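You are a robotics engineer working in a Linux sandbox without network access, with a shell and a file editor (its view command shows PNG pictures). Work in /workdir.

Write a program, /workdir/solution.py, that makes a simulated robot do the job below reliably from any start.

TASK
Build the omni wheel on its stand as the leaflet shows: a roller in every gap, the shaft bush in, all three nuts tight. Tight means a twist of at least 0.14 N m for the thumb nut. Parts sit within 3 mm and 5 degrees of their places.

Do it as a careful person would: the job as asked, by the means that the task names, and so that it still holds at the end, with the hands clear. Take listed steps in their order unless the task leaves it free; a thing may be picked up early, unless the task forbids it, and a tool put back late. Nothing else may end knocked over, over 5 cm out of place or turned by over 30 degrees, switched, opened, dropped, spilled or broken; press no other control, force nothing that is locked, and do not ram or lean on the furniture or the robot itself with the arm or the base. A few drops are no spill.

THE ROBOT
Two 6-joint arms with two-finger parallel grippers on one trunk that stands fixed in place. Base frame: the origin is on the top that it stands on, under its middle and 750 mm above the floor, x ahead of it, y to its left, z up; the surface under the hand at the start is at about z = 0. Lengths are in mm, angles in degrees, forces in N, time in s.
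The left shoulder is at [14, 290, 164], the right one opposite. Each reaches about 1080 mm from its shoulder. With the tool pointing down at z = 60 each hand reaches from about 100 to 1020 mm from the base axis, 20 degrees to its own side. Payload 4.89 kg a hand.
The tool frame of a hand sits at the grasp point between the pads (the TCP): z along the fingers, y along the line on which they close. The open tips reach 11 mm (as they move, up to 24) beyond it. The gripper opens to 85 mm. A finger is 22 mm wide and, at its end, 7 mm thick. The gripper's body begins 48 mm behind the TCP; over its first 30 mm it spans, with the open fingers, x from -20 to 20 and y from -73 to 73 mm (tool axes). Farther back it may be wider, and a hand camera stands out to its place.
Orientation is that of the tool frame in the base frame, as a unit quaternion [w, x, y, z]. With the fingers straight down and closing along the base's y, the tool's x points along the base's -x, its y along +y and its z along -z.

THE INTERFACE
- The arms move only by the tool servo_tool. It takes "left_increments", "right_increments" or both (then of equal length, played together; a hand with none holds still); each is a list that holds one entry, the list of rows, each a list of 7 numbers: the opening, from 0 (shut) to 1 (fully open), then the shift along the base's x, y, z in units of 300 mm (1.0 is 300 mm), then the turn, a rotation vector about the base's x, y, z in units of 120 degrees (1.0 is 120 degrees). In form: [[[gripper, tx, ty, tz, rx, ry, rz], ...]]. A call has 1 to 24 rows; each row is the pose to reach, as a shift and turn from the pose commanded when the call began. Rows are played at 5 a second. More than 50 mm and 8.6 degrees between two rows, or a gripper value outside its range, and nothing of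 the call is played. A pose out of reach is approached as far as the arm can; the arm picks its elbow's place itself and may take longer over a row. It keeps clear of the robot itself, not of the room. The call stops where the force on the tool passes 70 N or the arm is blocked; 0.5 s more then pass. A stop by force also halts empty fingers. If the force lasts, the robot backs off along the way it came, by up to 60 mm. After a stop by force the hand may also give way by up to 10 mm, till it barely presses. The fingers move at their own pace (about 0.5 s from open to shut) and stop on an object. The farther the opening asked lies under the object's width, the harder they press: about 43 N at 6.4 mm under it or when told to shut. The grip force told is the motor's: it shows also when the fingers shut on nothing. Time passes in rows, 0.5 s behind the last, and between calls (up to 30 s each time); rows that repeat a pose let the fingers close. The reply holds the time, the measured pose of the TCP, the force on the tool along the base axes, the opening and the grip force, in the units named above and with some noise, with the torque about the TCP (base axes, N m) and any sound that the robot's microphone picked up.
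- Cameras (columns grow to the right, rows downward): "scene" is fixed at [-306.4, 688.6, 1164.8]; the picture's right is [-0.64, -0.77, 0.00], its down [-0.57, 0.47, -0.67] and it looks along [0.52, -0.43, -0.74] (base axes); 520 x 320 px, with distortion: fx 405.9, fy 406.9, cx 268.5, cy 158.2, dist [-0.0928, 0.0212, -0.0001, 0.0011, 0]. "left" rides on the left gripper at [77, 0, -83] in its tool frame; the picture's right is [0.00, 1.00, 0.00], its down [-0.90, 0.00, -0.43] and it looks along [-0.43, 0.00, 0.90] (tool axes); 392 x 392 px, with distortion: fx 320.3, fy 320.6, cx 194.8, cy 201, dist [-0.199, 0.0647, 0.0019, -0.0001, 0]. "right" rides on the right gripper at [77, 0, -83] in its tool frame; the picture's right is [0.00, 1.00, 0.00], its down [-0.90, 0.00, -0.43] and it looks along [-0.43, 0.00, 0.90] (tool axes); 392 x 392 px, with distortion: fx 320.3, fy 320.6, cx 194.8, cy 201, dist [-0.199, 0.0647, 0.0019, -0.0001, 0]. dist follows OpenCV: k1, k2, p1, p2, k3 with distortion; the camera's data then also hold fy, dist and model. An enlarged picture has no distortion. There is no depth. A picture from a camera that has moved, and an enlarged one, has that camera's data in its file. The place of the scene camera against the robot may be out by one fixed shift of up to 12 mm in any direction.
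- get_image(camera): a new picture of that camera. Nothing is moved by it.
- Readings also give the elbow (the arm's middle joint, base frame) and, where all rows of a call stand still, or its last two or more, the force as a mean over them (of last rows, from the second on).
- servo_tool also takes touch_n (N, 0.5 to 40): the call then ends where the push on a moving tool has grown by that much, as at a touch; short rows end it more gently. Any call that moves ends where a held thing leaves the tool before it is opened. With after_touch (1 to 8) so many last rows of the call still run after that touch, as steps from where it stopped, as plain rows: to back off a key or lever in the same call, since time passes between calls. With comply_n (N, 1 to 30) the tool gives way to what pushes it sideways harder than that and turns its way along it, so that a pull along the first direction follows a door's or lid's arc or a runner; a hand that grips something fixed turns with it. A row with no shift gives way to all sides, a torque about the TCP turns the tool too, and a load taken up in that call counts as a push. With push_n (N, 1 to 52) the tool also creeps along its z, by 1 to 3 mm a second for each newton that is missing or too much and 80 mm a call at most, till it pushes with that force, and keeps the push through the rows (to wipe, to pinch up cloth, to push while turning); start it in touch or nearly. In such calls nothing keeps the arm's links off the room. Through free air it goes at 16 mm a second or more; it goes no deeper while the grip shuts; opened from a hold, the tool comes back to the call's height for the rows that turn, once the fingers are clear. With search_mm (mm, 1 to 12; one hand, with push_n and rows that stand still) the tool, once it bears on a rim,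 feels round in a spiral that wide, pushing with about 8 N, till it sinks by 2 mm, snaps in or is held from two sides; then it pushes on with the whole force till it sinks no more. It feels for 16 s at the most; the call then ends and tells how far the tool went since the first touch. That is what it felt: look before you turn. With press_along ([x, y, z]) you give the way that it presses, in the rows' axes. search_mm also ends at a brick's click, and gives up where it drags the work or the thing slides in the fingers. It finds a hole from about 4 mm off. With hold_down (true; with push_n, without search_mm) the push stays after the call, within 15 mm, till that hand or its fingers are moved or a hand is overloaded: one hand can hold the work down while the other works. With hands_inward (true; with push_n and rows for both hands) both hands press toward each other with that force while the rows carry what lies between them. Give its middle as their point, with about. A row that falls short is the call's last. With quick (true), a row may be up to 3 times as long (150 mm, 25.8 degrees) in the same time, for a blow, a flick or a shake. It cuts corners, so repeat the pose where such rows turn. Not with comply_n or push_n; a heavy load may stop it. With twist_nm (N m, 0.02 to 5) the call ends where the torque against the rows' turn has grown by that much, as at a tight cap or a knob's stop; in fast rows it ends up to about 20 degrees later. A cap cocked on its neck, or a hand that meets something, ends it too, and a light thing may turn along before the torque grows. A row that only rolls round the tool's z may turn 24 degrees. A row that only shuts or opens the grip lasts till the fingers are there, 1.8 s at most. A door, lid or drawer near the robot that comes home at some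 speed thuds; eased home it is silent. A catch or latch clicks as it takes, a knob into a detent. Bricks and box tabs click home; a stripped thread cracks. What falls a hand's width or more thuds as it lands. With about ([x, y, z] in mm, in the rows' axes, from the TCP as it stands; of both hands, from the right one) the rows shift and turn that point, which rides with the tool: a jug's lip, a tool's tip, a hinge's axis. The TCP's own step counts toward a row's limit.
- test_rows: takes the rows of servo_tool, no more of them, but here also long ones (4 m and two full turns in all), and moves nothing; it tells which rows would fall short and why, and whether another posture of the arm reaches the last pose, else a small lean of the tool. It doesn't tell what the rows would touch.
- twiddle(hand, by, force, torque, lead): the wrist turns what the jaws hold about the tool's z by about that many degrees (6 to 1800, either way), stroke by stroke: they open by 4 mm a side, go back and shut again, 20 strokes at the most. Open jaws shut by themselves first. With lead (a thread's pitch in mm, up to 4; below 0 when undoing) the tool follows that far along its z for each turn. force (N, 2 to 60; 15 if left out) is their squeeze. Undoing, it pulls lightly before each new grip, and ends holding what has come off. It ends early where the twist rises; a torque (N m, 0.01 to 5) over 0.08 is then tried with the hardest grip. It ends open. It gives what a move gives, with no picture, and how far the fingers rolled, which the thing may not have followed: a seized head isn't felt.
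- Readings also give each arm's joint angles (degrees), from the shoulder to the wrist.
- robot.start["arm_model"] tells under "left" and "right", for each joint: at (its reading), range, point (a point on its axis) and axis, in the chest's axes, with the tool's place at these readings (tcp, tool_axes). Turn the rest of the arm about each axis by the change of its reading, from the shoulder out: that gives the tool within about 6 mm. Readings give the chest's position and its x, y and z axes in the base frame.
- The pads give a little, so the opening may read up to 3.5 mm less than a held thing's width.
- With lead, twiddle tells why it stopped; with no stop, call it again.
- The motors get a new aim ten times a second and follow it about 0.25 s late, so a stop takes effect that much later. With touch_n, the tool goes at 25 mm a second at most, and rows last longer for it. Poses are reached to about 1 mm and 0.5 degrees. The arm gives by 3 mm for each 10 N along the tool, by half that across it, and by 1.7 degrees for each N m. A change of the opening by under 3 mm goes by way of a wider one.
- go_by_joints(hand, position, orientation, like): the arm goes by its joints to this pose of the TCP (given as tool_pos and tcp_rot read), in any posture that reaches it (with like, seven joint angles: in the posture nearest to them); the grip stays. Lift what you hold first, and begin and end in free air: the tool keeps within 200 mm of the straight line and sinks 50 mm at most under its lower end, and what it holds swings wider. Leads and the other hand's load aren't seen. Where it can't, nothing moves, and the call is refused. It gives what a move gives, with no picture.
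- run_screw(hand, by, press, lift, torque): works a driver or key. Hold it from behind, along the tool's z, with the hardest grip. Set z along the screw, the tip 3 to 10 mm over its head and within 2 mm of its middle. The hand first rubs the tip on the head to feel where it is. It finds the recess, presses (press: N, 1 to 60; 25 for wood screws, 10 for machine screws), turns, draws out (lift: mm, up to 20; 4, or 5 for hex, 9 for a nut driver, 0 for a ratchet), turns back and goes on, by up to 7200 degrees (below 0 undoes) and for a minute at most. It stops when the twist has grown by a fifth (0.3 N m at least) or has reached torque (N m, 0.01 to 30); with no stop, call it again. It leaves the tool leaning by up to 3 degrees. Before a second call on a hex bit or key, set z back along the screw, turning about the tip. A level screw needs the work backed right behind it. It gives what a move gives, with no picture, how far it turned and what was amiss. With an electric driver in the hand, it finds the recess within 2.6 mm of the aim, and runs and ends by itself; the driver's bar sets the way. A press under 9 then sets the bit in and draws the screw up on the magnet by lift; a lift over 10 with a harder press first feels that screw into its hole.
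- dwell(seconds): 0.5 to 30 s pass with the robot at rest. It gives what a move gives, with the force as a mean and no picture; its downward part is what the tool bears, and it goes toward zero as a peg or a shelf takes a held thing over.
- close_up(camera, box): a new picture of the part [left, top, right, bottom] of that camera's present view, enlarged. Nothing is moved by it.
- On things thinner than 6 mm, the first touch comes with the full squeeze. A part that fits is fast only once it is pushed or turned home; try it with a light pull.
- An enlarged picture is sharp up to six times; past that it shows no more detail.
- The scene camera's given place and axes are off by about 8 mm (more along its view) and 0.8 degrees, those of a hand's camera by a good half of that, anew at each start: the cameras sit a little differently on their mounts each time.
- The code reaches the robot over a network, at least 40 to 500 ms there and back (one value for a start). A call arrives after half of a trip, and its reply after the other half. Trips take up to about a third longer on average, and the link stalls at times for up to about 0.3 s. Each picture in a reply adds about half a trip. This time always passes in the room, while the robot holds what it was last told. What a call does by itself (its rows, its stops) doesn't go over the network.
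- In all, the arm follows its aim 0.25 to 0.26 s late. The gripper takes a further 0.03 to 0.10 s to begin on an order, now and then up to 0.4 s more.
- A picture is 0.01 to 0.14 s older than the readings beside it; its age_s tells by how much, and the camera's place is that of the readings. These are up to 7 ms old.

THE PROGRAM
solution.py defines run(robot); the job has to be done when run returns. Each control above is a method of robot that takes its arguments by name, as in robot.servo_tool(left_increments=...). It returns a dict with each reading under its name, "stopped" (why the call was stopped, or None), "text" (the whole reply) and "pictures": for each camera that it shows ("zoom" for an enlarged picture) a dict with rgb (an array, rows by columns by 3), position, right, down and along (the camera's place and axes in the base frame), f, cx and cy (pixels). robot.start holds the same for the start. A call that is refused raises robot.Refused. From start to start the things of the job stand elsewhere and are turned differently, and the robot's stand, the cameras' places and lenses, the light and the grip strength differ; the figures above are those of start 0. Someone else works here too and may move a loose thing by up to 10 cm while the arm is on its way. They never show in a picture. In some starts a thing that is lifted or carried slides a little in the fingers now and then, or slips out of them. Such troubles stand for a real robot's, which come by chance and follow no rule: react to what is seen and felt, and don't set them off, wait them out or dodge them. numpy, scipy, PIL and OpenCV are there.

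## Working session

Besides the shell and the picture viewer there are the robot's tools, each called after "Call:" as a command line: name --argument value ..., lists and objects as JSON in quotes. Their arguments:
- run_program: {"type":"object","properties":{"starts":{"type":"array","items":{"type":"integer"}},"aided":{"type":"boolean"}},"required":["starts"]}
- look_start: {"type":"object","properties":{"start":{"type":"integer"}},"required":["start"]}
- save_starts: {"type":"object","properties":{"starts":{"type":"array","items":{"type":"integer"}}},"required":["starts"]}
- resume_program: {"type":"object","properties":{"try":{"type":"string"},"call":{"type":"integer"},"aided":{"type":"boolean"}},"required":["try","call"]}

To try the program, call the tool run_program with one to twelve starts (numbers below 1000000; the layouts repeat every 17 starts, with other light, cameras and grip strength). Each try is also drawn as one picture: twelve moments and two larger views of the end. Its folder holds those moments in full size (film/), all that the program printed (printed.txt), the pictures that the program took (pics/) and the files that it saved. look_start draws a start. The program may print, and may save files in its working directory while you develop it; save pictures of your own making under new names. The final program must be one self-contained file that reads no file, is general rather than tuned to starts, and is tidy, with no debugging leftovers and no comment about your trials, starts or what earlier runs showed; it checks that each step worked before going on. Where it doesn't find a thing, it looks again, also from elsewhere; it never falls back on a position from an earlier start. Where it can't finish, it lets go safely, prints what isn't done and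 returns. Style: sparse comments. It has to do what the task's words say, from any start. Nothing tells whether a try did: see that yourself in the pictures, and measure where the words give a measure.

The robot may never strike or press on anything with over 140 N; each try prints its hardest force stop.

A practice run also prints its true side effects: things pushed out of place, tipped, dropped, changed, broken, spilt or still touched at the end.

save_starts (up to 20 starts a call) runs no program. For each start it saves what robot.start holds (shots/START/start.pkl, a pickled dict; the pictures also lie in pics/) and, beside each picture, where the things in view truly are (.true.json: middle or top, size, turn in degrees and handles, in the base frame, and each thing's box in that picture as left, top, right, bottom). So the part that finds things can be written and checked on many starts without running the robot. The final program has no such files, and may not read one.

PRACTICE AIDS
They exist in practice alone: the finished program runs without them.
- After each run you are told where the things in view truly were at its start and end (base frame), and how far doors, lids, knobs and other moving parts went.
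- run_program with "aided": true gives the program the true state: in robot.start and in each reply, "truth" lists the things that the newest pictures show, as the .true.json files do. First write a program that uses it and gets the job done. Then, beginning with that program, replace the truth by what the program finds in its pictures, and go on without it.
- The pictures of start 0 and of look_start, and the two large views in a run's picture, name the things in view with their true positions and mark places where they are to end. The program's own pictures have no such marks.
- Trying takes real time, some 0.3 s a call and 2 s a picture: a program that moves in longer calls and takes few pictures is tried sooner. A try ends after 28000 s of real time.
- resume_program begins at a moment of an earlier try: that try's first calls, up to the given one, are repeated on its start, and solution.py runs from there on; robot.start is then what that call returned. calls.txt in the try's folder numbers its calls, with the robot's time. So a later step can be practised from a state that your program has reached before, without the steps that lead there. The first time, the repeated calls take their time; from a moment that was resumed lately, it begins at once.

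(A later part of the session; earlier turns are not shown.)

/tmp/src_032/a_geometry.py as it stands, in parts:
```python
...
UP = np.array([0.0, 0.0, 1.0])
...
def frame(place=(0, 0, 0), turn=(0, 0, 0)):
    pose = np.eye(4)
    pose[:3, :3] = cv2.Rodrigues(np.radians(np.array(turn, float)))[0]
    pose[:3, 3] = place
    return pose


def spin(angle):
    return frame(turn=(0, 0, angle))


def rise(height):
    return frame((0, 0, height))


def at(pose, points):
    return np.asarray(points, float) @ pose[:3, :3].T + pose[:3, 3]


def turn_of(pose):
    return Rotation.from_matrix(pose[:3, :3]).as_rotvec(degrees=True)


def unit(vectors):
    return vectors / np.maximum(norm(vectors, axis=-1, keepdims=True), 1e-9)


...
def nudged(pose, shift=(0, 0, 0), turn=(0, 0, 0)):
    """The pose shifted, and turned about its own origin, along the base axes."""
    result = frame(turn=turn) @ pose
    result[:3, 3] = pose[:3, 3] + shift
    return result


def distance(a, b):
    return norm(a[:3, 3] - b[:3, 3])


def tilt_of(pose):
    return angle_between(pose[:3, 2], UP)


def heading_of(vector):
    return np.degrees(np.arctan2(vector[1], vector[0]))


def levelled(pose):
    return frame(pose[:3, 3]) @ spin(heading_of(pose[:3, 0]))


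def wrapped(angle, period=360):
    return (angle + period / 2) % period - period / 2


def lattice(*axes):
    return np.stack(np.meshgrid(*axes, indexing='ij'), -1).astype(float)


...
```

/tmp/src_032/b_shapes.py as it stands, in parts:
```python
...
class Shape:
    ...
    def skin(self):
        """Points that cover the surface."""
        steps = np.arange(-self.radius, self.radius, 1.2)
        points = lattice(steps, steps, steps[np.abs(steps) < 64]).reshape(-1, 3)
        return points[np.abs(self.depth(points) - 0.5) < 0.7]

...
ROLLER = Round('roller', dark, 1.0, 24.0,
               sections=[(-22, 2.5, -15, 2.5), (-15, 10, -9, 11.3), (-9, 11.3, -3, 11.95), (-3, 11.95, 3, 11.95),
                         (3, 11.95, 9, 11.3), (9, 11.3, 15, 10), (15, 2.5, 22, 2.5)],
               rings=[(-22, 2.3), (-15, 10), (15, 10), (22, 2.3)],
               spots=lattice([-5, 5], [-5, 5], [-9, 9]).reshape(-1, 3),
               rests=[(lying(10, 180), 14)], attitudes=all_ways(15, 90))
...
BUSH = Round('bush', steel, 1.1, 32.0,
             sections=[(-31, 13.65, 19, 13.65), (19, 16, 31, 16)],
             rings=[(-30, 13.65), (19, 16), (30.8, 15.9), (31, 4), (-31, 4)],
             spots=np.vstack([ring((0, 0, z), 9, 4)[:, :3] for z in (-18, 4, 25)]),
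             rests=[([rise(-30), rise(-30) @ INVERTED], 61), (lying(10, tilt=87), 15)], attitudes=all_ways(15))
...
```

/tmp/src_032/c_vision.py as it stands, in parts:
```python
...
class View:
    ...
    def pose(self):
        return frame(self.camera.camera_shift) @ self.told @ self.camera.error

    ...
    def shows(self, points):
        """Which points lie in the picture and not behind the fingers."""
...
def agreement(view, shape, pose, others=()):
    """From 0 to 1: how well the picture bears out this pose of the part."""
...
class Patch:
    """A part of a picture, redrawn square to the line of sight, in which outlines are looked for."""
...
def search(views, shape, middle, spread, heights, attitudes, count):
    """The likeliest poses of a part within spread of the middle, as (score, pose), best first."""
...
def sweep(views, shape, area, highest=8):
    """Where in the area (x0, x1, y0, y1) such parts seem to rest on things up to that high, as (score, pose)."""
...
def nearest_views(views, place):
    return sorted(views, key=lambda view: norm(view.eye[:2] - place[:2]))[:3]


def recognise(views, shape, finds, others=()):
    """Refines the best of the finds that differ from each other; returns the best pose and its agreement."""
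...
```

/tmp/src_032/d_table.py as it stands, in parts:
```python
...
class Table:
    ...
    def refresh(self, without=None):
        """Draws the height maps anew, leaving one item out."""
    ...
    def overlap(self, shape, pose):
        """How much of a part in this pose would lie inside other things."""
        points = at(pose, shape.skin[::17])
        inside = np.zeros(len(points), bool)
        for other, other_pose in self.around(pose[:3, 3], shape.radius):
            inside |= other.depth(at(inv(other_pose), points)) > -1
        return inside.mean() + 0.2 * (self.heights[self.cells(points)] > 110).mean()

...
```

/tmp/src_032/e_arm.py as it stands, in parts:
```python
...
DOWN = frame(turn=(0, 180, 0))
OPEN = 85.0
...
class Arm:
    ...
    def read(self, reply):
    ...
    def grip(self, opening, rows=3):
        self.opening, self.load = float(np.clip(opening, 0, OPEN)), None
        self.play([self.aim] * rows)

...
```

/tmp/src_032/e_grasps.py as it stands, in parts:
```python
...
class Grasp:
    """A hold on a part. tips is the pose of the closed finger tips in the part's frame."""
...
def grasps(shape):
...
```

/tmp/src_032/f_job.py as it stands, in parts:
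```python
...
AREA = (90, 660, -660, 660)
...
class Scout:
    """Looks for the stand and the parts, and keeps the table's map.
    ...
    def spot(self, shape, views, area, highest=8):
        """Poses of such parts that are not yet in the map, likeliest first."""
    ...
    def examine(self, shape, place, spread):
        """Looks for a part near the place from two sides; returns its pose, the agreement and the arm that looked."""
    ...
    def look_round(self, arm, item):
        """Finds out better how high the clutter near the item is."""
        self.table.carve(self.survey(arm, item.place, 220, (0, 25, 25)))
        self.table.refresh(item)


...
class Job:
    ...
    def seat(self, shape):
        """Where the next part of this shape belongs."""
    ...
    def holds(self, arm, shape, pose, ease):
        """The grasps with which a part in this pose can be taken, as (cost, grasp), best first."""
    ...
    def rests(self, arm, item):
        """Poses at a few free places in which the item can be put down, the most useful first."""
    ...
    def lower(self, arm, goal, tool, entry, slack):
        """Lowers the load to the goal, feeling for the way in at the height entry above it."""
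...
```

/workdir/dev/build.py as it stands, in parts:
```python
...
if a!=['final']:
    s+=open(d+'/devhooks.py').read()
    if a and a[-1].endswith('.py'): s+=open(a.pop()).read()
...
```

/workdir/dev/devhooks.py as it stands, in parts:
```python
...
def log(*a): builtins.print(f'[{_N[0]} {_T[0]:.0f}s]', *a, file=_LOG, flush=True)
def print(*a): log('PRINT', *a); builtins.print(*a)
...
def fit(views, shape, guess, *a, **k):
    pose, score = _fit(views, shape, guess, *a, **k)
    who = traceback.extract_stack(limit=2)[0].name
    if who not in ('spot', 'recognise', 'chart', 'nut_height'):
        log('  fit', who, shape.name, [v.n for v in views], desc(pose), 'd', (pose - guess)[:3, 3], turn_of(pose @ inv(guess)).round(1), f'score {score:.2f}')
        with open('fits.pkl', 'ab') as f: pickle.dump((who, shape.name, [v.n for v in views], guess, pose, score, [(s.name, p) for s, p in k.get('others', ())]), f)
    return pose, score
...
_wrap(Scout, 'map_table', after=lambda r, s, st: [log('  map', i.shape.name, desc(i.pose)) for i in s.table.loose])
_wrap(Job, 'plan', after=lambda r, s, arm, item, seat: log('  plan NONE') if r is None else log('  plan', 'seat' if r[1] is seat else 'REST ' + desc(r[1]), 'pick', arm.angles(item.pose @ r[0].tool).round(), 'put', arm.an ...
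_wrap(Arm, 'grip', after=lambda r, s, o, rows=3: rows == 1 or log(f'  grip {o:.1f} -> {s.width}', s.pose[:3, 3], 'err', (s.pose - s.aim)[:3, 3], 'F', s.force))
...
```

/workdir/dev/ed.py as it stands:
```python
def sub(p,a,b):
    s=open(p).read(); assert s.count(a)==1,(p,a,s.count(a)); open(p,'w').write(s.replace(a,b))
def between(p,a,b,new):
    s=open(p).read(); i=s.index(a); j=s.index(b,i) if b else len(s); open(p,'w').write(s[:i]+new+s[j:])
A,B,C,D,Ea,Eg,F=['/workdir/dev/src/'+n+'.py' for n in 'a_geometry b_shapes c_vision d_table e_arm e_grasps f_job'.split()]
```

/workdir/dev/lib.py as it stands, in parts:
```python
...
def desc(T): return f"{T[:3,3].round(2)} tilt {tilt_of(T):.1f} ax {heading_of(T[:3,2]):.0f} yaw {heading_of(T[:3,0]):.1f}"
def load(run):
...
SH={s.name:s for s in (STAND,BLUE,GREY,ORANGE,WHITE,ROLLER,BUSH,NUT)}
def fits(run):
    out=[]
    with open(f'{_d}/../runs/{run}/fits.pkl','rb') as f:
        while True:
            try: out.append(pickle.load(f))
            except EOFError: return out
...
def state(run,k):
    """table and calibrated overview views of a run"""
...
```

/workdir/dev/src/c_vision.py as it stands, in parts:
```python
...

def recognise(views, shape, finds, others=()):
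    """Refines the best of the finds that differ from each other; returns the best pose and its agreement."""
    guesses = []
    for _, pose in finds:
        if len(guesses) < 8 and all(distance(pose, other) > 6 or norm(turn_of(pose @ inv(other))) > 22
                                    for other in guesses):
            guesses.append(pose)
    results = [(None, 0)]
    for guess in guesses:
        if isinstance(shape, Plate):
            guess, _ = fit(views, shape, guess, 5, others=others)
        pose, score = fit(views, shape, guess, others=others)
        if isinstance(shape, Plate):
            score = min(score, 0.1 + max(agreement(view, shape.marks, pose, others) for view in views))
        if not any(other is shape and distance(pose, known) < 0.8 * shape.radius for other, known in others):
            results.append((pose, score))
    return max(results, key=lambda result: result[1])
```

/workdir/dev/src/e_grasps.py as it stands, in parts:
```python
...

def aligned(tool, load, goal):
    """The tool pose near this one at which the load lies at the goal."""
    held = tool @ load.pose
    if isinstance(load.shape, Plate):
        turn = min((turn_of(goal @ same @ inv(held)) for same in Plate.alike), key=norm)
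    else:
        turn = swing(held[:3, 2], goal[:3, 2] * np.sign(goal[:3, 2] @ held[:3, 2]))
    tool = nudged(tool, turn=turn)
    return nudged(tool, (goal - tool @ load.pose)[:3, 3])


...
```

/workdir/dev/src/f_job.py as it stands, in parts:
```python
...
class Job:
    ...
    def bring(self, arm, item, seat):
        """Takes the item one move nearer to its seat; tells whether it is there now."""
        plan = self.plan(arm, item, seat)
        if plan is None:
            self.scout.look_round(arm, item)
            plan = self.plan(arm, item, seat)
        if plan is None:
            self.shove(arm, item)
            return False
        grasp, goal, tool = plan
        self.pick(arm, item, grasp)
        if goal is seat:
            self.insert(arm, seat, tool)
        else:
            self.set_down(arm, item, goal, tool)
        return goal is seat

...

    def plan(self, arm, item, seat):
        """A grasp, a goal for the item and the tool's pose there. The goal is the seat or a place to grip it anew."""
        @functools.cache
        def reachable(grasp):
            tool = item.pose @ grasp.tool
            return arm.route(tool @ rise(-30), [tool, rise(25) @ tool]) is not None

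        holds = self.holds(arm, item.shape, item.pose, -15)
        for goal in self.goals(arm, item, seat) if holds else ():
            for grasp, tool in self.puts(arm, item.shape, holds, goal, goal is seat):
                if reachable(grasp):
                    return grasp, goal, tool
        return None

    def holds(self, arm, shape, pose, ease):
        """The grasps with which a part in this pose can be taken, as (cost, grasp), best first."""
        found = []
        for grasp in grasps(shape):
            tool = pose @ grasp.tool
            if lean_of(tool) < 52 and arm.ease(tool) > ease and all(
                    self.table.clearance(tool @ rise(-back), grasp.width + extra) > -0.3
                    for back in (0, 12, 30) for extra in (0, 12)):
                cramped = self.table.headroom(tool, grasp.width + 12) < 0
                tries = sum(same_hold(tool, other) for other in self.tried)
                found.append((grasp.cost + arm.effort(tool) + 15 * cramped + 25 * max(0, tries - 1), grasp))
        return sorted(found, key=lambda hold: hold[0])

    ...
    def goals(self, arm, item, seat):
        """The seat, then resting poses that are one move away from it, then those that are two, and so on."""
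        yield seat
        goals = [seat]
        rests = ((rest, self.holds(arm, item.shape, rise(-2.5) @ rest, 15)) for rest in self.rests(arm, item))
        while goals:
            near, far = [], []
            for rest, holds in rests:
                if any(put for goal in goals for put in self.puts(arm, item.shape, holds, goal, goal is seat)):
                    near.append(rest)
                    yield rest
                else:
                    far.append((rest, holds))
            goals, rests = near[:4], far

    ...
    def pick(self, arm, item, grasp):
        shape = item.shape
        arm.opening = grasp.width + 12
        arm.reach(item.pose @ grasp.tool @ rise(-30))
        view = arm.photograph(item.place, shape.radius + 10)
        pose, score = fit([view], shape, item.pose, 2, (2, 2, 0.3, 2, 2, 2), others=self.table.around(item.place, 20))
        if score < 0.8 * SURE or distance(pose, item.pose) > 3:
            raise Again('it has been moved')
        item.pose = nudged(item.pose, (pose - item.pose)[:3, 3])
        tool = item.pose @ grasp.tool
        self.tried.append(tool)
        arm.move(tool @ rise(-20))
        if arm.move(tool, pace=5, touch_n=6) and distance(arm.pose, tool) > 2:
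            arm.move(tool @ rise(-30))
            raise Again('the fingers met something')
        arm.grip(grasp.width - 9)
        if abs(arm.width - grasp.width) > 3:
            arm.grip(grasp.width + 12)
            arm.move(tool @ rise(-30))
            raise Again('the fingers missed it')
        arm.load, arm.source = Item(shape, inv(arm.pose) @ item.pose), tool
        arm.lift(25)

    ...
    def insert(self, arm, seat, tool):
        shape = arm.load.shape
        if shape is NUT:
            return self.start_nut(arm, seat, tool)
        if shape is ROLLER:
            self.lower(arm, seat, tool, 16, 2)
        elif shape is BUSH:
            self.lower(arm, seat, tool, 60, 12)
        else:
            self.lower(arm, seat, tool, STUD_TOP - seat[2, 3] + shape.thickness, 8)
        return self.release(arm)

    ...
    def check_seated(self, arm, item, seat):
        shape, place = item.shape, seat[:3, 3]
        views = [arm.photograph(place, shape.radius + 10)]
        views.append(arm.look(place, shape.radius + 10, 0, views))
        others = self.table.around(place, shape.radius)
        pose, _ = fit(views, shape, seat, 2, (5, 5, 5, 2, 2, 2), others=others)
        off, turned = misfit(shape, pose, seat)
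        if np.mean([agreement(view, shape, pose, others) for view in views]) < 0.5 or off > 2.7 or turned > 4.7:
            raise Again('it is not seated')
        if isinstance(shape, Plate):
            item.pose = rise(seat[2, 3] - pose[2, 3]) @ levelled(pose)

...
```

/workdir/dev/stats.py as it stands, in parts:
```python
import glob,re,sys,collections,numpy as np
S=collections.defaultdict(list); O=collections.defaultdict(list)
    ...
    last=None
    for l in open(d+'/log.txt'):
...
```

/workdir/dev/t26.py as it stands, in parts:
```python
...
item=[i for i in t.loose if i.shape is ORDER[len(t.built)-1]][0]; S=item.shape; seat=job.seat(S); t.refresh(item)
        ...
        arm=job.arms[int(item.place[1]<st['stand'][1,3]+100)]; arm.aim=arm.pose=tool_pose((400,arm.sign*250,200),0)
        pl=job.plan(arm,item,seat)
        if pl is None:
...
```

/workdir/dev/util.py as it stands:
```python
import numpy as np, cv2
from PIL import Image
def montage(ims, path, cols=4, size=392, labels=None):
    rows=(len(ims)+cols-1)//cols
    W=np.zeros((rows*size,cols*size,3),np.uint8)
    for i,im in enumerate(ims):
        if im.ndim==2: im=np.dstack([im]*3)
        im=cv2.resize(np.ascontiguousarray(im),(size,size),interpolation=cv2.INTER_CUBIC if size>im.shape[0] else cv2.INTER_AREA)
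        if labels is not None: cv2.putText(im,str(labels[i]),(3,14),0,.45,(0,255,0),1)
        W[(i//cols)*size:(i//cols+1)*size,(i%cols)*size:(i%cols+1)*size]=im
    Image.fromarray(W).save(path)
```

```bash
cd /workdir/dev; cat > t27.py <<'E'
from lib import *
import sys,re
class R:
    Refused=KeyError; start=pickle.load(open('../shots/5/start.pkl','rb'))
for run,lo,hi in (('032_start87',390,470),('032_start88',256,330),('032_start91',176,250)):
    L=open(f'../runs/{run}/log.txt').read().split('\n'); k=[int(l.split('STEP')[1].split()[0]) for l in L if 'STEP' in l and int(l[1:].split()[0])<lo][-1]
    t,V,O,st=state(run,k); job=Job(R()); job.table=t; job.scout.stand=st['stand']; seat=job.seat(ROLLER); sh=st['arms'][1]['tool_shift']
    rad=unit((seat-st['stand'])[:3,3]*(1,1,0)); Fm=frame(seat[:3,3]); Fm[:3,:3]=np.c_[rad,np.cross(UP,rad),UP]
    print(run,k,'seat',desc(seat),'stand',desc(st['stand']),'top',desc([i for i in t.built if isinstance(i.shape,Plate)][-1].pose),sh)
    best={}
    for f in fits(run):
        if f[0] in('measure_load','check_seated') and lo<f[2][0]<hi and (f[2][0] not in best or f[5]>best[f[2][0]][5]): best[f[2][0]]=f
    for n in range(lo,hi):
        if n in best:
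            f=best[n]; v=V[n]; print('  ',n,f[0],'in tool',(inv(v.tool)@f[4])[:3,3],'vs seat (rad,tan,z)',at(inv(Fm),f[4][:3,3]),'axis',(f[4][:3,2]@Fm[:3,:3]*57.3).round(1),f'{f[5]:.2f}',v.width)
            if f[0]=='check_seated': break
        for l in L:
            if l.startswith(f'[{n} ') and 'STOP' in l: print('        stop',at(inv(Fm),np.array(eval(re.findall(r'STOP (\[.*?\])',l)[0]))+sh))
E
python3 t27.py
```

```text
032_start87 10 seat [378.78  48.11  73.  ] tilt 90.0 ax -90 yaw -90.5 stand [328.97  49.65  34.  ] tilt 0.0 ax 0 yaw -0.3 top [328.78  48.53  76.  ] tilt 0.0 ax 0 yaw -0.5 [-0.32 -0.42 -0.46]
   393 measure_load in tool [ 0.55  1.18 28.14] vs seat (rad,tan,z) [-0.81  2.96 28.16] axis [  1.2 -57.3   0.1] 0.89 30.0
        stop [ 0.64 -1.5  40.04]
   397 measure_load in tool [ 0.56  1.2  28.14] vs seat (rad,tan,z) [-0.49 -0.85 23.49] axis [  1.2 -57.3   0.3] 0.85 30.0
        stop [ 1.91 -0.46 38.64]
   401 measure_load in tool [ 0.57  1.2  28.14] vs seat (rad,tan,z) [-0.98  0.22 23.45] axis [  1.1 -57.3   0.4] 0.83 30.0
        stop [ 1.71 -0.47 38.64]
   405 measure_load in tool [ 0.56  1.21 28.14] vs seat (rad,tan,z) [ 0.84  0.3  22.87] axis [  1.2 -57.3   0.4] 0.85 30.0
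        stop [ 0.81 -0.5  30.84]
   409 measure_load in tool [ 0.56  1.19 28.14] vs seat (rad,tan,z) [ 0.21 -0.25 24.49] axis [  1.1 -57.3  -0.3] 0.85 30.0
        stop [-0.36 -1.43 40.04]
   413 measure_load in tool [ 0.56  1.19 28.14] vs seat (rad,tan,z) [-1.05  0.58 24.36] axis [  1.1 -57.3  -0.3] 0.82 30.0
        stop [ 0.76 -2.2  40.24]
   417 measure_load in tool [ 0.56  1.19 28.14] vs seat (rad,tan,z) [-0.24 -1.59 22.99] axis [  1.  -57.3  -0.3] 0.85 30.0
        stop [ 1.29 -3.08 40.24]
   421 measure_load in tool [ 0.56  1.18 28.14] vs seat (rad,tan,z) [-0.44 -1.81 23.09] axis [  1.  -57.3  -0.3] 0.85 30.0
        stop [ 2.72 -0.94 39.44]
        stop [  79.05 -248.89  -21.36]
   446 measure_load in tool [ 1.65  1.17 28.03] vs seat (rad,tan,z) [ 1.24  0.35 28.54] axis [  1.2 -57.3  -0. ] 0.91 30.1
        stop [ 3.01 -0.63 38.74]
   450 measure_load in tool [ 1.64  1.14 28.03] vs seat (rad,tan,z) [ 0.03 -0.05 23.72] axis [  1.2 -57.3  -0. ] 0.85 30.1
        stop [ 2.91 -0.63 31.94]
   454 measure_load in tool [ 1.65  1.14 28.03] vs seat (rad,tan,z) [-0.15  0.03 24.44] axis [  1.1 -57.3  -0. ] 0.85 30.1
   459 check_seated in tool [ 3.09  1.31 62.87] vs seat (rad,tan,z) [-0.26  1.02  2.48] axis [  2.4 -57.2   0.1] 0.60 37.0
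032_start88 7 seat [374.05 -75.12  47.  ] tilt 90.0 ax -120 yaw -120.0 stand [330.13 -50.3   34.  ] tilt 0.0 ax 0 yaw 0.1 top [330.74 -50.14  50.  ] tilt 0.0 ax 0 yaw 0.0 [0.32 0.16 0.39]
   259 measure_load in tool [ 1.29  0.04 27.96] vs seat (rad,tan,z) [-0.89 -0.19 26.63] axis [ 0.3 57.3 -0.3] 0.73 30.2
        stop [ 0.73  1.08 29.99]
   263 measure_load in tool [ 1.3  -1.09 27.98] vs seat (rad,tan,z) [-0.64 -0.62 23.52] axis [ 0.3 57.3 -0.3] 0.71 30.2
        stop [ 0.6   1.93 42.29]
   267 measure_load in tool [ 1.35 -1.06 28.  ] vs seat (rad,tan,z) [-0.47  0.28 23.7 ] axis [ 0.3 57.3 -0.3] 0.70 30.2
        stop [ 1.52  3.14 42.89]
   271 measure_load in tool [ 1.33 -0.99 27.99] vs seat (rad,tan,z) [ 0.21  1.98 23.79] axis [ 0.4 57.3 -0.3] 0.71 30.2
        stop [ 0.45  2.19 42.49]
   275 measure_load in tool [ 1.32 -1.06 27.98] vs seat (rad,tan,z) [-1.36  1.25 23.69] axis [ 0.4 57.3 -0.2] 0.69 30.2
        stop [ 0.12  2.57 42.69]
   279 measure_load in tool [ 1.31 -1.05 27.98] vs seat (rad,tan,z) [-1.47  1.08 23.5 ] axis [ 0.4 57.3 -0.2] 0.68 30.2
        stop [ 0.08  0.6  29.99]
   283 measure_load in tool [ 1.31 -1.1  27.98] vs seat (rad,tan,z) [-1.64 -0.84 24.21] axis [ 0.4 57.3 -0.2] 0.71 30.2
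        stop [ 0.66  0.59 29.99]
   287 measure_load in tool [ 1.28 -1.05 27.97] vs seat (rad,tan,z) [-0.04 -0.75 23.13] axis [ 0.4 57.3 -0.2] 0.75 30.2
        stop [ 1.02  1.59 42.19]
        stop [ 25.09 -70.27  53.69]
032_start91 4 seat [287.16 -25.25  47.  ] tilt 90.0 ax 60 yaw 59.5 stand [330.11 -50.39  34.  ] tilt 0.0 ax 0 yaw -0.1 top [330.25 -50.62  50.  ] tilt 0.0 ax 0 yaw -0.5 [-0.08 -0.23 -0.06]
   183 measure_load in tool [-0.21 -0.17 25.67] vs seat (rad,tan,z) [ 0.93 -0.53 31.45] axis [-0.1 57.3  0.5] 0.75 31.1
        stop [ 0.48 -0.55 36.84]
   187 measure_load in tool [-0.14 -0.16 25.7 ] vs seat (rad,tan,z) [-0.55  0.19 23.86] axis [ 0.2 57.3  0.1] 0.72 31.1
        stop [ 0.07 -0.45 32.04]
   191 measure_load in tool [-0.24 -0.24 25.66] vs seat (rad,tan,z) [-1.04  0.83 23.97] axis [ 0.1 57.3  0.2] 0.72 31.1
        stop [-0.44 -1.55 37.84]
   195 measure_load in tool [-0.22 -0.2  25.67] vs seat (rad,tan,z) [-1.08 -1.03 23.45] axis [-0.2 57.3  0.1] 0.77 31.1
        stop [ 1.39 -0.72 30.94]
   199 measure_load in tool [-0.26 -0.19 25.65] vs seat (rad,tan,z) [ 0.14 -0.9  23.32] axis [ 0.  57.3  0.1] 0.79 31.1
        stop [ 2.05  0.13 30.64]
   203 measure_load in tool [-0.25 -0.18 25.65] vs seat (rad,tan,z) [ 0.74 -0.43 23.29] axis [-0.1 57.3  0.2] 0.80 31.1
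        stop [ 0.62  1.38 28.44]
   207 measure_load in tool [-0.22 -0.17 25.66] vs seat (rad,tan,z) [ 0.42  0.97 24.49] axis [ 0.2 57.3  0. ] 0.83 31.1
        stop [-0.16  1.74 31.14]
   211 measure_load in tool [-0.23 -0.25 25.67] vs seat (rad,tan,z) [-0.31  1.7  24.1 ] axis [ 0.1 57.3  0.1] 0.86 31.1
        stop [ 0.29  0.38 30.74]
        stop [-278.33  355.23    4.64]
   238 measure_load in tool [-0.19  0.01 26.91] vs seat (rad,tan,z) [ 0.92 -0.65 27.43] axis [ -0.5 -57.3   0. ] 0.93 30.0
   243 check_seated in tool [-0.97 -0.17 64.44] vs seat (rad,tan,z) [-0.02  0.   -0.28] axis [ -0.8 -57.3   0. ] 0.59 37.5
```

```bash
cd /workdir/dev; cat > t28.py <<'E'
from lib import *
import sys,re
X=[];Y=[]
for d in sorted(glob.glob('../runs/03[12]_start*')):
    run=d.split('/')[-1]
    if not os.path.exists(d+'/state16.z'): continue
    st=pickle.loads(zlib.decompress(open(d+'/state16.z','rb').read())); S=st['stand']
    F=[f for f in fits(run) if f[0]=='check_seated' and f[1]=='roller']
    for k,z in ((1,47),(9,73)):
        P=st['built'][k]['pose']; G={tuple(f[3][:2,3].round()):f for f in F if abs(f[3][2,3]-z)<1}
        m=np.mean([f[4][:2,3] for f in G.values()],0)
        yaw=np.mean([wrapped(heading_of(f[4][:2,3]-m)-heading_of(S[:3,0]),30) for f in G.values()])
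        X.append(np.r_[(P-S)[:2,3],wrapped(heading_of(P[:3,0])-heading_of(S[:3,0]),30)]); Y.append(np.r_[m-S[:2,3],yaw])
X=np.array(X);Y=np.array(Y)
print(X.mean(0),X.std(0),Y.mean(0),Y.std(0),(X*Y).sum(0)/(X*X).sum(0))
for g in (0,.5,.7,1): print(g,np.sqrt(((Y-g*X)**2).mean(0)),np.abs(Y-g*X).max(0))
E
python3 t28.py; cd ../runs; for d in 031* 032*; do awk '/=== STEP/{if(n)printf "%d ",n; n=0; r=($6=="roller")} /measure_load/{if(r && $1!=l){n++; l=$1}} END{print ""}' $d/log.txt; done | tr ' ' '\n' | grep . | sort -n | uniq -c
```

```text
[-0.01 -0.02 -0.05] [0.41 0.44 0.15] [ 0.13 -0.05 -0.  ] [0.33 0.35 0.24] [0.65 0.69 0.93]
0 [0.35 0.36 0.24] [0.92 0.75 0.62]
0.5 [0.24 0.2  0.2 ] [0.59 0.52 0.64]
0.7 [0.23 0.19 0.19] [0.58 0.44 0.65]
1 [0.27 0.23 0.19] [0.73 0.72 0.67]
    210 1
     46 2
      8 3
      5 4
      5 5
      3 6
      2 7
      2 9
      1 11
```

```bash
cd /workdir/dev; python3 - <<'E'
from ed import *
sub(Eg,'''def aligned(tool, load, goal):''','''def rough_grasps(item):
    """Holds from above across an item that lies too cramped for the regular ones; they rely on friction."""
    for yaw, lean, aside, depth in itertools.product(range(0, 360, 15), (0, 20, -20, 40, -40), (0, 4, -4, 7, -7), (6, 1)):
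        tips = inv(item.pose) @ frame(item.place) @ spin(yaw) @ frame(turn=(0, lean, 0)) @ frame((aside, 0, -depth)) @ DOWN
        x, y, z = at(inv(tips), item.shape.skin[::3]).T
        low, high = np.percentile(y[(np.abs(x) < 11) & (z < 0)], (0, 100))
        if high - low < OPEN - 12:
            yield Grasp(tips @ frame((0, (low + high) / 2, 0)), high - low, 40 + abs(aside) - 2 * depth + high - low, False)


def aligned(tool, load, goal):''')
sub(F,'''        plan = self.plan(arm, item, seat)
        if plan is None:
            self.scout.look_round(arm, item)
            plan = self.plan(arm, item, seat)
''','''        plan = self.plan(arm, item, seat, grasps(item.shape))
        if plan is None:
            self.scout.look_round(arm, item)
            plan = self.plan(arm, item, seat, [*grasps(item.shape), *rough_grasps(item)])
''')
sub(F,'def plan(self, arm, item, seat):','def plan(self, arm, item, seat, choice):')
sub(F,'self.holds(arm, item.shape, item.pose, -15)','self.holds(arm, choice, item.pose, -15)')
sub(F,'''    def holds(self, arm, shape, pose, ease):
        """The grasps with which a part in this pose can be taken, as (cost, grasp), best first."""
        found = []
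        for grasp in grasps(shape):''','''    def holds(self, arm, choice, pose, ease):
        """Those of the grasps with which a part in this pose can be taken, as (cost, grasp), best first."""
        found = []
        for grasp in choice:''')
sub(F,'''        rests = ((rest, self.holds(arm, item.shape, rise(-2.5) @ rest, 15)) for rest in self.rests(arm, item))''','''        rests = ((rest, self.holds(arm, grasps(item.shape), rise(-2.5) @ rest, 15)) for rest in self.rests(arm, item))''')
sub(F,'self.lower(arm, seat, tool, 16, 2)','self.lower(arm, seat, tool, 16, 3.5)')
sub(F,'''        arm.grip(grasp.width - 9)
''','''        arm.grip(grasp.width - 1, 1)
        arm.grip(grasp.width - 9, 2)
''')
sub(F,'''            item.pose = rise(seat[2, 3] - pose[2, 3]) @ levelled(pose)''','''            item.pose = levelled((2 * pose + seat) / 3)
            item.pose[2, 3] = seat[2, 3]''')
sub('devhooks.py','lambda r, s, arm, item, seat: log','lambda r, s, arm, item, seat, c: log')
for f in ('t14.py','t26.py'): sub(f,'pl=job.plan(arm,item,seat)','pl=job.plan(arm,item,seat,grasps(S)) or job.plan(arm,item,seat,[*grasps(S),*rough_grasps(item)])')
E
grep -n -A4 "def levelled" src/a_geometry.py
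export OMP_NUM_THREADS=1 OPENBLAS_NUM_THREADS=1
(timeout 500 python3 t26.py 18 40 0 > /tmp/a1 &  timeout 500 python3 t26.py 10 80 0 > /tmp/a2 & wait); cat /tmp/a1 /tmp/a2 | grep -c . ; grep -h "shove\|NONE\|c[5-9][0-9]" /tmp/a1 /tmp/a2
```

```text
83:def levelled(pose):
84-    return frame(pose[:3, 3]) @ spin(heading_of(pose[:3, 0]))
85-
86-
87-def wrapped(angle, period=360):
120
nut [ 396. -352.   17.] 90 33 90(0,0,c53) 0(45,45,c5) seat(0,0,c3) 10s
nut [ 482. -158.   17.] 90 25 90(0,0,c53) 0(45,45,c5) seat(0,0,c3) 10s
nut [ 374. -287.   15.] 180 -90 180(0,0,c51) 90(45,45,c16) 0(45,45,c5) seat(0,0,c3) 20s
nut [ 374. -368.   15.] 180 -90 180(0,0,c51) 90(45,45,c16) 0(45,45,c5) seat(0,0,c3) 20s
nut [ 421. -415.   17.] 90 6 90(0,0,c55) 0(45,45,c5) seat(0,0,c3) 10s
nut [ 420. -399.   15.] 0 0 0(0,0,c51) seat(0,0,c3) 2s
nut [ 399. -319.   17.] 90 -135 90(0,0,c55) 0(45,45,c5) seat(0,0,c3) 10s
nut [ 397. -162.   15.] 180 -90 180(0,0,c54) 90(45,45,c16) 0(45,45,c5) seat(0,0,c3) 19s
nut [ 520. -176.    9.] 90 -37 90(20,33,c54) 0(45,45,c5) seat(0,0,c3) 9s
nut [ 374. -410.   17.] 90 156 90(0,0,c55) 0(45,45,c5) seat(0,0,c3) 10s
nut [ 402. -114.    9.] 90 31 90(0,0,c63) 0(45,45,c5) seat(0,0,c3) 9s
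nut [ 458. -365.   15.] 0 0 0(0,0,c51) seat(0,0,c3) 2s
nut [ 420. -406.   17.] 90 -156 90(0,0,c56) 0(45,45,c5) seat(0,0,c3) 10s
nut [ 420. -398.   15.] 0 0 0(0,0,c51) seat(0,0,c3) 2s
nut [ 480. -416.   17.] 90 -170 90(0,0,c52) 0(45,45,c5) seat(0,0,c3) 11s
nut [ 483. -320.   17.] 90 38 90(0,0,c52) 0(45,45,c5) seat(0,0,c3) 10s
nut [ 461. -237.   17.] 90 -172 90(0,15,c55) 0(45,45,c5) seat(0,0,c3) 10s
nut [298. -63.  19.] 180 -90 180(20,20,c62) 90(45,45,c16) 0(45,45,c5) seat(0,0,c3) 20s
nut [ 336. -198.   15.] 0 0 0(0,0,c51) seat(0,0,c3) 2s
nut [302. -73.   9.] 90 -19 90(20,7,c58) 0(45,45,c5) seat(0,0,c3) 10s
roller [ 206. -311.   18.] 90 -61 90(20,7,c74) seat(0,0,c0) 1s
roller [550.  25.  11.] 90 142 90(20,20,c77) seat(0,0,c0) 1s
roller [ 325. -401.   19.] 90 -36 90(0,0,c65) seat(0,0,c0) 1s
roller [ 258. -297.   19.] 90 -162 90(20,13,c62) seat(0,0,c0) 1s
roller [362. -81.  11.] 90 -34 90(0,0,c76) seat(0,0,c0) 1s
roller [ 529. -190.   11.] 90 27 90(20,11,c77) seat(0,0,c0) 1s
roller [ 552. -188.   11.] 90 -17 90(40,33,c72) seat(0,0,c0) 1s
roller [ 239. -308.   19.] 90 138 90(20,20,c68) seat(0,0,c0) 1s
```

```bash
cd /workdir/dev; python3 - <<'E'
from ed import *
sub(Eg,'''        low, high = np.percentile(y[(np.abs(x) < 11) & (z < 0)], (0, 100))
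''','''        low, high = np.percentile(y * (np.abs(x) < 11) * (z < 0), (0, 100))
''')
between(C,'def recognise(',None,'''def recognise(views, shape, finds, others=()):
    """Refines the best of the finds that differ from each other; returns the best pose and its agreement."""
    def refined(guess):
        if isinstance(shape, Plate):
            guess, _ = fit(views, shape, guess, 5, others=others)
        pose, score = fit(views, shape, guess, others=others)
        if isinstance(shape, Plate):
            score = min(score, 0.1 + max(agreement(view, shape.marks, pose, others) for view in views))
        known = any(other is shape and distance(pose, place) < 0.8 * shape.radius for other, place in others)
        return pose, score * (not known)

    guesses = []
    for _, pose in finds:
        if len(guesses) < 8 and all(distance(pose, other) > 6 or norm(turn_of(pose @ inv(other))) > 22
                                    for other in guesses):
            guesses.append(pose)
    pose, score = max([(None, 0), *map(refined, guesses)], key=lambda result: result[1])
    if 0.2 < score < 0.6:  # a shadow or a highlight may have been taken for an edge
        guesses = [nudged(pose, shift) for shift in lattice(*3 * [(-5, 0, 5)]).reshape(-1, 3)]
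        pose, score = max([(pose, score), *map(refined, guesses)], key=lambda result: result[1])
    return pose, score


''')
E
python3 stats.py 031 032 | cut -c1-200 | head -30
cat > t29.py <<'E'
"""re-run the weak examines of logged runs offline"""
from lib import *
import sys,re
for d in sorted(sum([glob.glob(f'../runs/{a}*') for a in sys.argv[1:]],[])):
    run=d.split('/')[-1]; k=None; last=None
    for l in open(d+'/log.txt'):
        if '=== STEP' in l: k=int(l.split('STEP')[1].split()[0])
        m=re.search(r'examine (\w+) ([a-z ]+) \[(.*?)\] (\d+) \[(\d+), (\d+)\] -> (.*) score (.*)',l)
        if m and float(m[8])<0.6:
            if last!=k: t,V,O,st=state(run,k); last=k
            S=SH[m[2]]; item=[i for i in t.loose if i.shape is S][0]; t.refresh(item)
            sc=Scout([None,None],t); sc.stand=st['stand']; sc.arm_for=lambda p:None; sc.survey=lambda *a:[V[int(m[5])],V[int(m[6])]]
            t0=time.time(); p,s,_=sc.examine(S,np.array(m[3].split(),float),int(m[4]))
            if s>0.33: print(run,m[2],m[4],m[5],m[8],'->',f'{s:.2f}',p[:3,3].round(),round(tilt_of(p)),f'{time.time()-t0:.1f}s',flush=True)
E
export OMP_NUM_THREADS=1 OPENBLAS_NUM_THREADS=1; timeout 550 python3 t29.py 032
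```

```text
check_seated blue 24 med 0.75 low 0.55@81:107 0.58@84:107 0.6@79:107
check_seated bush 22 med 0.68 low 0.62@78:555 0.62@89:539 0.63@68:597
check_seated grey 24 med 0.81 low 0.73@82:292 0.74@87:349 0.74@91:354
check_seated nut 63 med 0.82 low 0.77@86:893 0.78@75:669 0.78@76:855
check_seated orange 23 med 0.79 low 0.67@79:342 0.69@70:342 0.71@90:402
check_seated roller 282 med 0.74 low 0.51@68:223 0.51@78:191 0.51@84:193
check_seated white 23 med 0.81 low 0.72@68:560 0.73@91:569 0.75@87:616
examine blue 26 med 0.79 low 0.68@86:87 0.7@63:87 0.7@89:87
examine bush 28 med 0.72 low 0.3@83:549 0.31@83:618 0.35@83:606
examine grey 29 med 0.83 low 0.73@82:273 0.75@86:291 0.76@69:293
examine nut 106 med 0.85 low 0.39@82:652 0.63@78:561 0.63@79:738
examine orange 24 med 0.87 low 0.8@69:324 0.81@86:316 0.81@91:360
examine roller 294 med 0.77 low 0.3@77:462 0.32@69:376 0.33@69:388
examine white 23 med 0.87 low 0.69@69:564 0.8@91:550 0.81@68:541
measure_load blue 31 med 0.87 low 0.82@75:97 0.83@75:101 0.83@91:98
measure_load bush 24 med 0.74 low 0.65@80:516* 0.68@84:558 0.69@69:602
measure_load grey 26 med 0.81 low 0.7@69:304 0.73@63:311 0.73@69:310
measure_load nut 86 med 0.88 low 0.75@62:620 0.75@78:734 0.75@79:749
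measure_load orange 23 med 0.85 low 0.76@79:334 0.8@68:342 0.8@86:327
measure_load roller 432 med 0.89 low 0.68@88:279 0.69@88:275 0.7@88:267
measure_load white 29 med 0.88 low 0.77@69:575 0.77@91:561 0.8@68:552
pick blue 26 med 0.87 low 0.04@68:91 0.76@91:91 0.79@82:91
pick bush 23 med 0.77 low 0.63@75:546 0.66@86:581 0.68@76:534
pick grey 28 med 0.83 low 0.04@81:279 0.74@82:277 0.75@91:339
pick nut 89 med 0.87 low 0.0@84:752 0.66@91:614 0.8@76:754
pick orange 24 med 0.9 low 0.85@86:320 0.86@69:328 0.86@91:364
pick roller 290 med 0.81 low 0.47@62:470 0.48@79:483 0.49@78:425
pick white 23 med 0.89 low 0.76@69:568 0.77@68:545 0.82@91:554
blue [1.5 0.7]; roller [2.7 3. ]; grey [1.2 1.2]; orange [1.1 0.9]; white [1.  1.1]; bush [2.3 2.6]; nut [1.6 1.9]; 
032_start69 roller 10 373 0.32 -> 0.33 [ 360. -268.   29.] 86 2.1s
032_start69 roller 45 379 0.39 -> 0.39 [ 364. -247.   33.] 63 2.7s
032_start69 roller 10 385 0.33 -> 0.37 [ 364. -249.   35.] 52 2.1s
032_start82 nut 10 649 0.39 -> 0.40 [ 239. -292.   -2.] 43 2.7s
032_start83 bush 10 510 0.40 -> 0.40 [ 361. -450.   27.] 79 2.7s
032_start83 bush 45 516 0.40 -> 0.43 [ 367. -432.    9.] 89 3.4s
032_start83 bush 10 522 0.29 -> 0.33 [ 368. -440.    7.] 70 2.8s
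032_start83 bush 30 534 0.30 -> 0.35 [ 384. -415.   62.] 92 3.4s
032_start83 bush 30 540 0.37 -> 0.37 [ 453. -431.   19.] 92 3.4s
032_start83 bush 30 582 0.46 -> 0.47 [527. 186.  10.] 89 3.1s
032_start83 bush 10 588 0.42 -> 0.46 [528. 174.   5.] 88 2.6s
032_start83 bush 30 597 0.35 -> 0.36 [ 394. -457.   28.] 90 3.2s
032_start83 bush 10 603 0.35 -> 0.37 [ 394. -459.   32.] 91 2.9s
032_start83 bush 30 609 0.37 -> 0.68 [ 547. -385.   15.] 87 3.1s
032_start83 bush 10 615 0.31 -> 0.43 [ 547. -382.   10.] 87 2.7s
032_start83 bush 30 621 0.30 -> 0.34 [ 453. -423.   17.] 74 3.2s
032_start83 bush 50 627 0.34 -> 0.46 [369. -54.  70.] 92 5.6s
032_start83 bush 30 717 0.37 -> 0.42 [ 361. -211.   23.] 90 3.1s
032_start83 bush 30 729 0.33 -> 0.38 [ 368. -452.    7.] 93 3.2s
032_start88 roller 45 295 0.32 -> 0.34 [ 330. -103.   68.] 56 3.2s
032_start88 roller 10 301 0.36 -> 0.36 [ 328. -104.   65.] 72 2.3s
032_start90 roller 45 453 0.00 -> 0.36 [ 364. -361.   44.] 63 2.5s
032_start91 roller 10 167 0.47 -> 0.82 [ 349. -471.   22.] 88 2.1s
```

```bash
cd /workdir/dev; cat > t30.py <<'E'
from lib import *
import sys,re
_pi=Patch.__init__
K=[0,0]
def pi(s,*a):
    _pi(s,*a)
    if K[0]: s.field=s.field-K[0]*cv2.GaussianBlur(s.field,(0,0),K[1])
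Patch.__init__=pi
for run in sys.argv[1:]:
    t,V,O,st=state(run,1); item=[i for i in t.loose if i.shape is BUSH][0]; t.refresh(item)
    true=np.array([547,-385,15]) if int(run.split('start')[1])%17==15 else [f for f in fits(run) if f[0]=='examine' and f[1]=='bush'][0][4][:3,3]
    out=[]
    for K[:] in ((0,0),(1,3)):
        finds=[f for f in sweep(O,BUSH,AREA[:2]+(AREA[2],st['stand'][1,3]+130)) if t.overlap(BUSH,f[1])<.25]; R=[]
        for i,(s,p) in enumerate(finds[:80]):
            near=[v for v in nearest_views(O,p[:,3]) if v.shows(at(p,BUSH.edges[:,:3])).mean()>.7]
            if near:
                p,_=fit(near,BUSH,p,2,(3,3,3,3,3,9)); a=[max(.15,np.mean([agreement(v,q,p) for v in near])) for q in (BUSH,BUSH.marks)]
                R.append((s+sum(a)-t.overlap(BUSH,p),s,*a,i,norm(p[:2,3]-true[:2])<20,p[:3,3].round(),round(tilt_of(p))))
        for good in (1,0):
            r=max([r for r in R if r[5]==good],key=lambda r:r[0],default=None); out.append('-' if r is None else '%.2f=%.2f+%.2f+%.2f #%d'%r[:5]+('' if good else f' {r[6]} {r[7]} |'))
    print(run[4:],*out,flush=True)
E
export OMP_NUM_THREADS=1 OPENBLAS_NUM_THREADS=1; (timeout 550 python3 t30.py 032_start83 026_start66 032_start69 032_start82 032_start81 >/tmp/a1 & timeout 550 python3 t30.py 032_start86 032_start87 032_start89 031_start75 031_start76 > /tmp/a2; wait); cat /tmp/a1 /tmp/a2; ls -d ../runs/*start{15,32,49}
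```

```text
start83 0.91=0.36+0.40+0.15 #1 1.01=0.37+0.36+0.32 #0 [ 365. -438.   35.] 179 | 0.80=0.12+0.53+0.15 #9 0.71=0.16+0.51+0.15 #1 [ 441. -454.   12.] 87 |
start66 1.08=0.39+0.54+0.15 #0 0.91=0.31+0.45+0.15 #8 [ 328. -209.   18.] 86 | 0.86=0.17+0.54+0.15 #2 0.73=0.13+0.45+0.15 #4 [ 328. -209.   18.] 87 |
start69 1.44=0.30+0.52+0.62 #7 0.94=0.41+0.38+0.15 #0 [ 492. -203.   13.] 92 | 1.30=0.16+0.52+0.62 #0 0.68=0.14+0.40+0.15 #3 [ 329. -200.   18.] 86 |
start82 1.52=0.34+0.56+0.62 #8 1.08=0.38+0.44+0.29 #4 [ 443. -433.   29.] 178 | 1.37=0.20+0.56+0.62 #0 0.80=0.14+0.33+0.33 #7 [ 436. -435.   34.] 1 |
start81 1.87=0.48+0.67+0.72 #0 0.97=0.37+0.46+0.15 #4 [ 498. -406.   12.] 94 | 1.66=0.28+0.67+0.71 #0 0.76=0.19+0.62+0.15 #1 [ 607. -100.   15.] 87 |
start86 1.57=0.34+0.55+0.68 #4 1.02=0.23+0.26+0.53 #71 [ 102. -465.   30.] 178 | 1.44=0.21+0.55+0.68 #0 0.73=0.15+0.43+0.15 #2 [ 328. -208.   18.] 88 |
start87 1.63=0.40+0.58+0.65 #1 0.98=0.36+0.47+0.15 #4 [ 413. -108.   17.] 91 | 1.45=0.22+0.59+0.65 #0 0.71=0.20+0.56+0.15 #1 [603. -47.  25.] 87 |
start89 1.62=0.46+0.58+0.58 #0 1.10=0.40+0.35+0.39 #2 [ 433. -429.   28.] 178 | 1.38=0.27+0.58+0.53 #0 0.87=0.14+0.36+0.39 #6 [ 433. -428.   28.] 178 |
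start75 1.48=0.36+0.49+0.63 #0 0.98=0.35+0.49+0.15 #1 [329. -93.  19.] 90 | 1.34=0.21+0.49+0.63 #0 0.76=0.16+0.46+0.15 #1 [328. -98.  19.] 91 |
start76 1.75=0.46+0.64+0.65 #0 0.99=0.41+0.43+0.16 #1 [ 358. -234.   30.] 177 | 1.58=0.29+0.64+0.65 #0 0.63=0.19+0.48+0.15 #1 [603. -46.  23.] 87 |
../runs/006_start15
../runs/009_start15
../runs/018_start32
../runs/019_start49
```

```bash
cd /workdir/dev; cat > t31.py <<'E'
from lib import *
import sys,re
_pi=Patch.__init__
K=[0,0,0]
def pi(s,*a):
    _pi(s,*a)
    if K[0]: s.field=K[2]*(s.field-K[0]*cv2.GaussianBlur(s.field,(0,0),K[1]))
Patch.__init__=pi
cases=[('032_start83',17,527,532),('032_start83',17,550,578),('032_start83',17,656,709),('032_start83',1,0,0),('025_start66',1,0,0),('026_start66',1,0,0),('019_start49',1,0,0),('018_start32',1,0,0)]
for run,k,a,b in cases[int(sys.argv[1])::2]:
    t,V,O,st=state(run,k); item=[i for i in t.loose if i.shape is BUSH][0]; t.refresh(item); sc=Scout(None,t)
    W=[V[n] for n in V if a<n<b] or O; area=AREA[:2]+(AREA[2],st['stand'][1,3]+130) if not a else AREA if len(W)>2 else (300,620,-600,-280)
    out=[]
    for K[:] in ((0,0,0),(1,3,2),(.7,3,1.3),(1,5,1.3)):
        P=sc.spot(BUSH,W,area,24 if a else 8); out.append([i for i,p in enumerate(P) if norm(p[:2,3]-(547,-385))<20][:1])
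    print(run,a,out,flush=True)
E
export OMP_NUM_THREADS=1 OPENBLAS_NUM_THREADS=1; (timeout 550 python3 t31.py 0 >/tmp/a1 & timeout 550 python3 t31.py 1 > /tmp/a2; wait); cat /tmp/a1 /tmp/a2
```

```text
032_start83 527 [[12], [0], [0], [0]]
032_start83 656 [[3], [15], [8], [14]]
025_start66 0 [[0], [0], [0], [0]]
019_start49 0 [[0], [0], [0], [0]]
032_start83 550 [[2], [11], [6], [7]]
032_start83 0 [[4], [0], [0], [0]]
026_start66 0 [[0], [0], [0], [0]]
018_start32 0 [[0], [0], [0], [0]]
```

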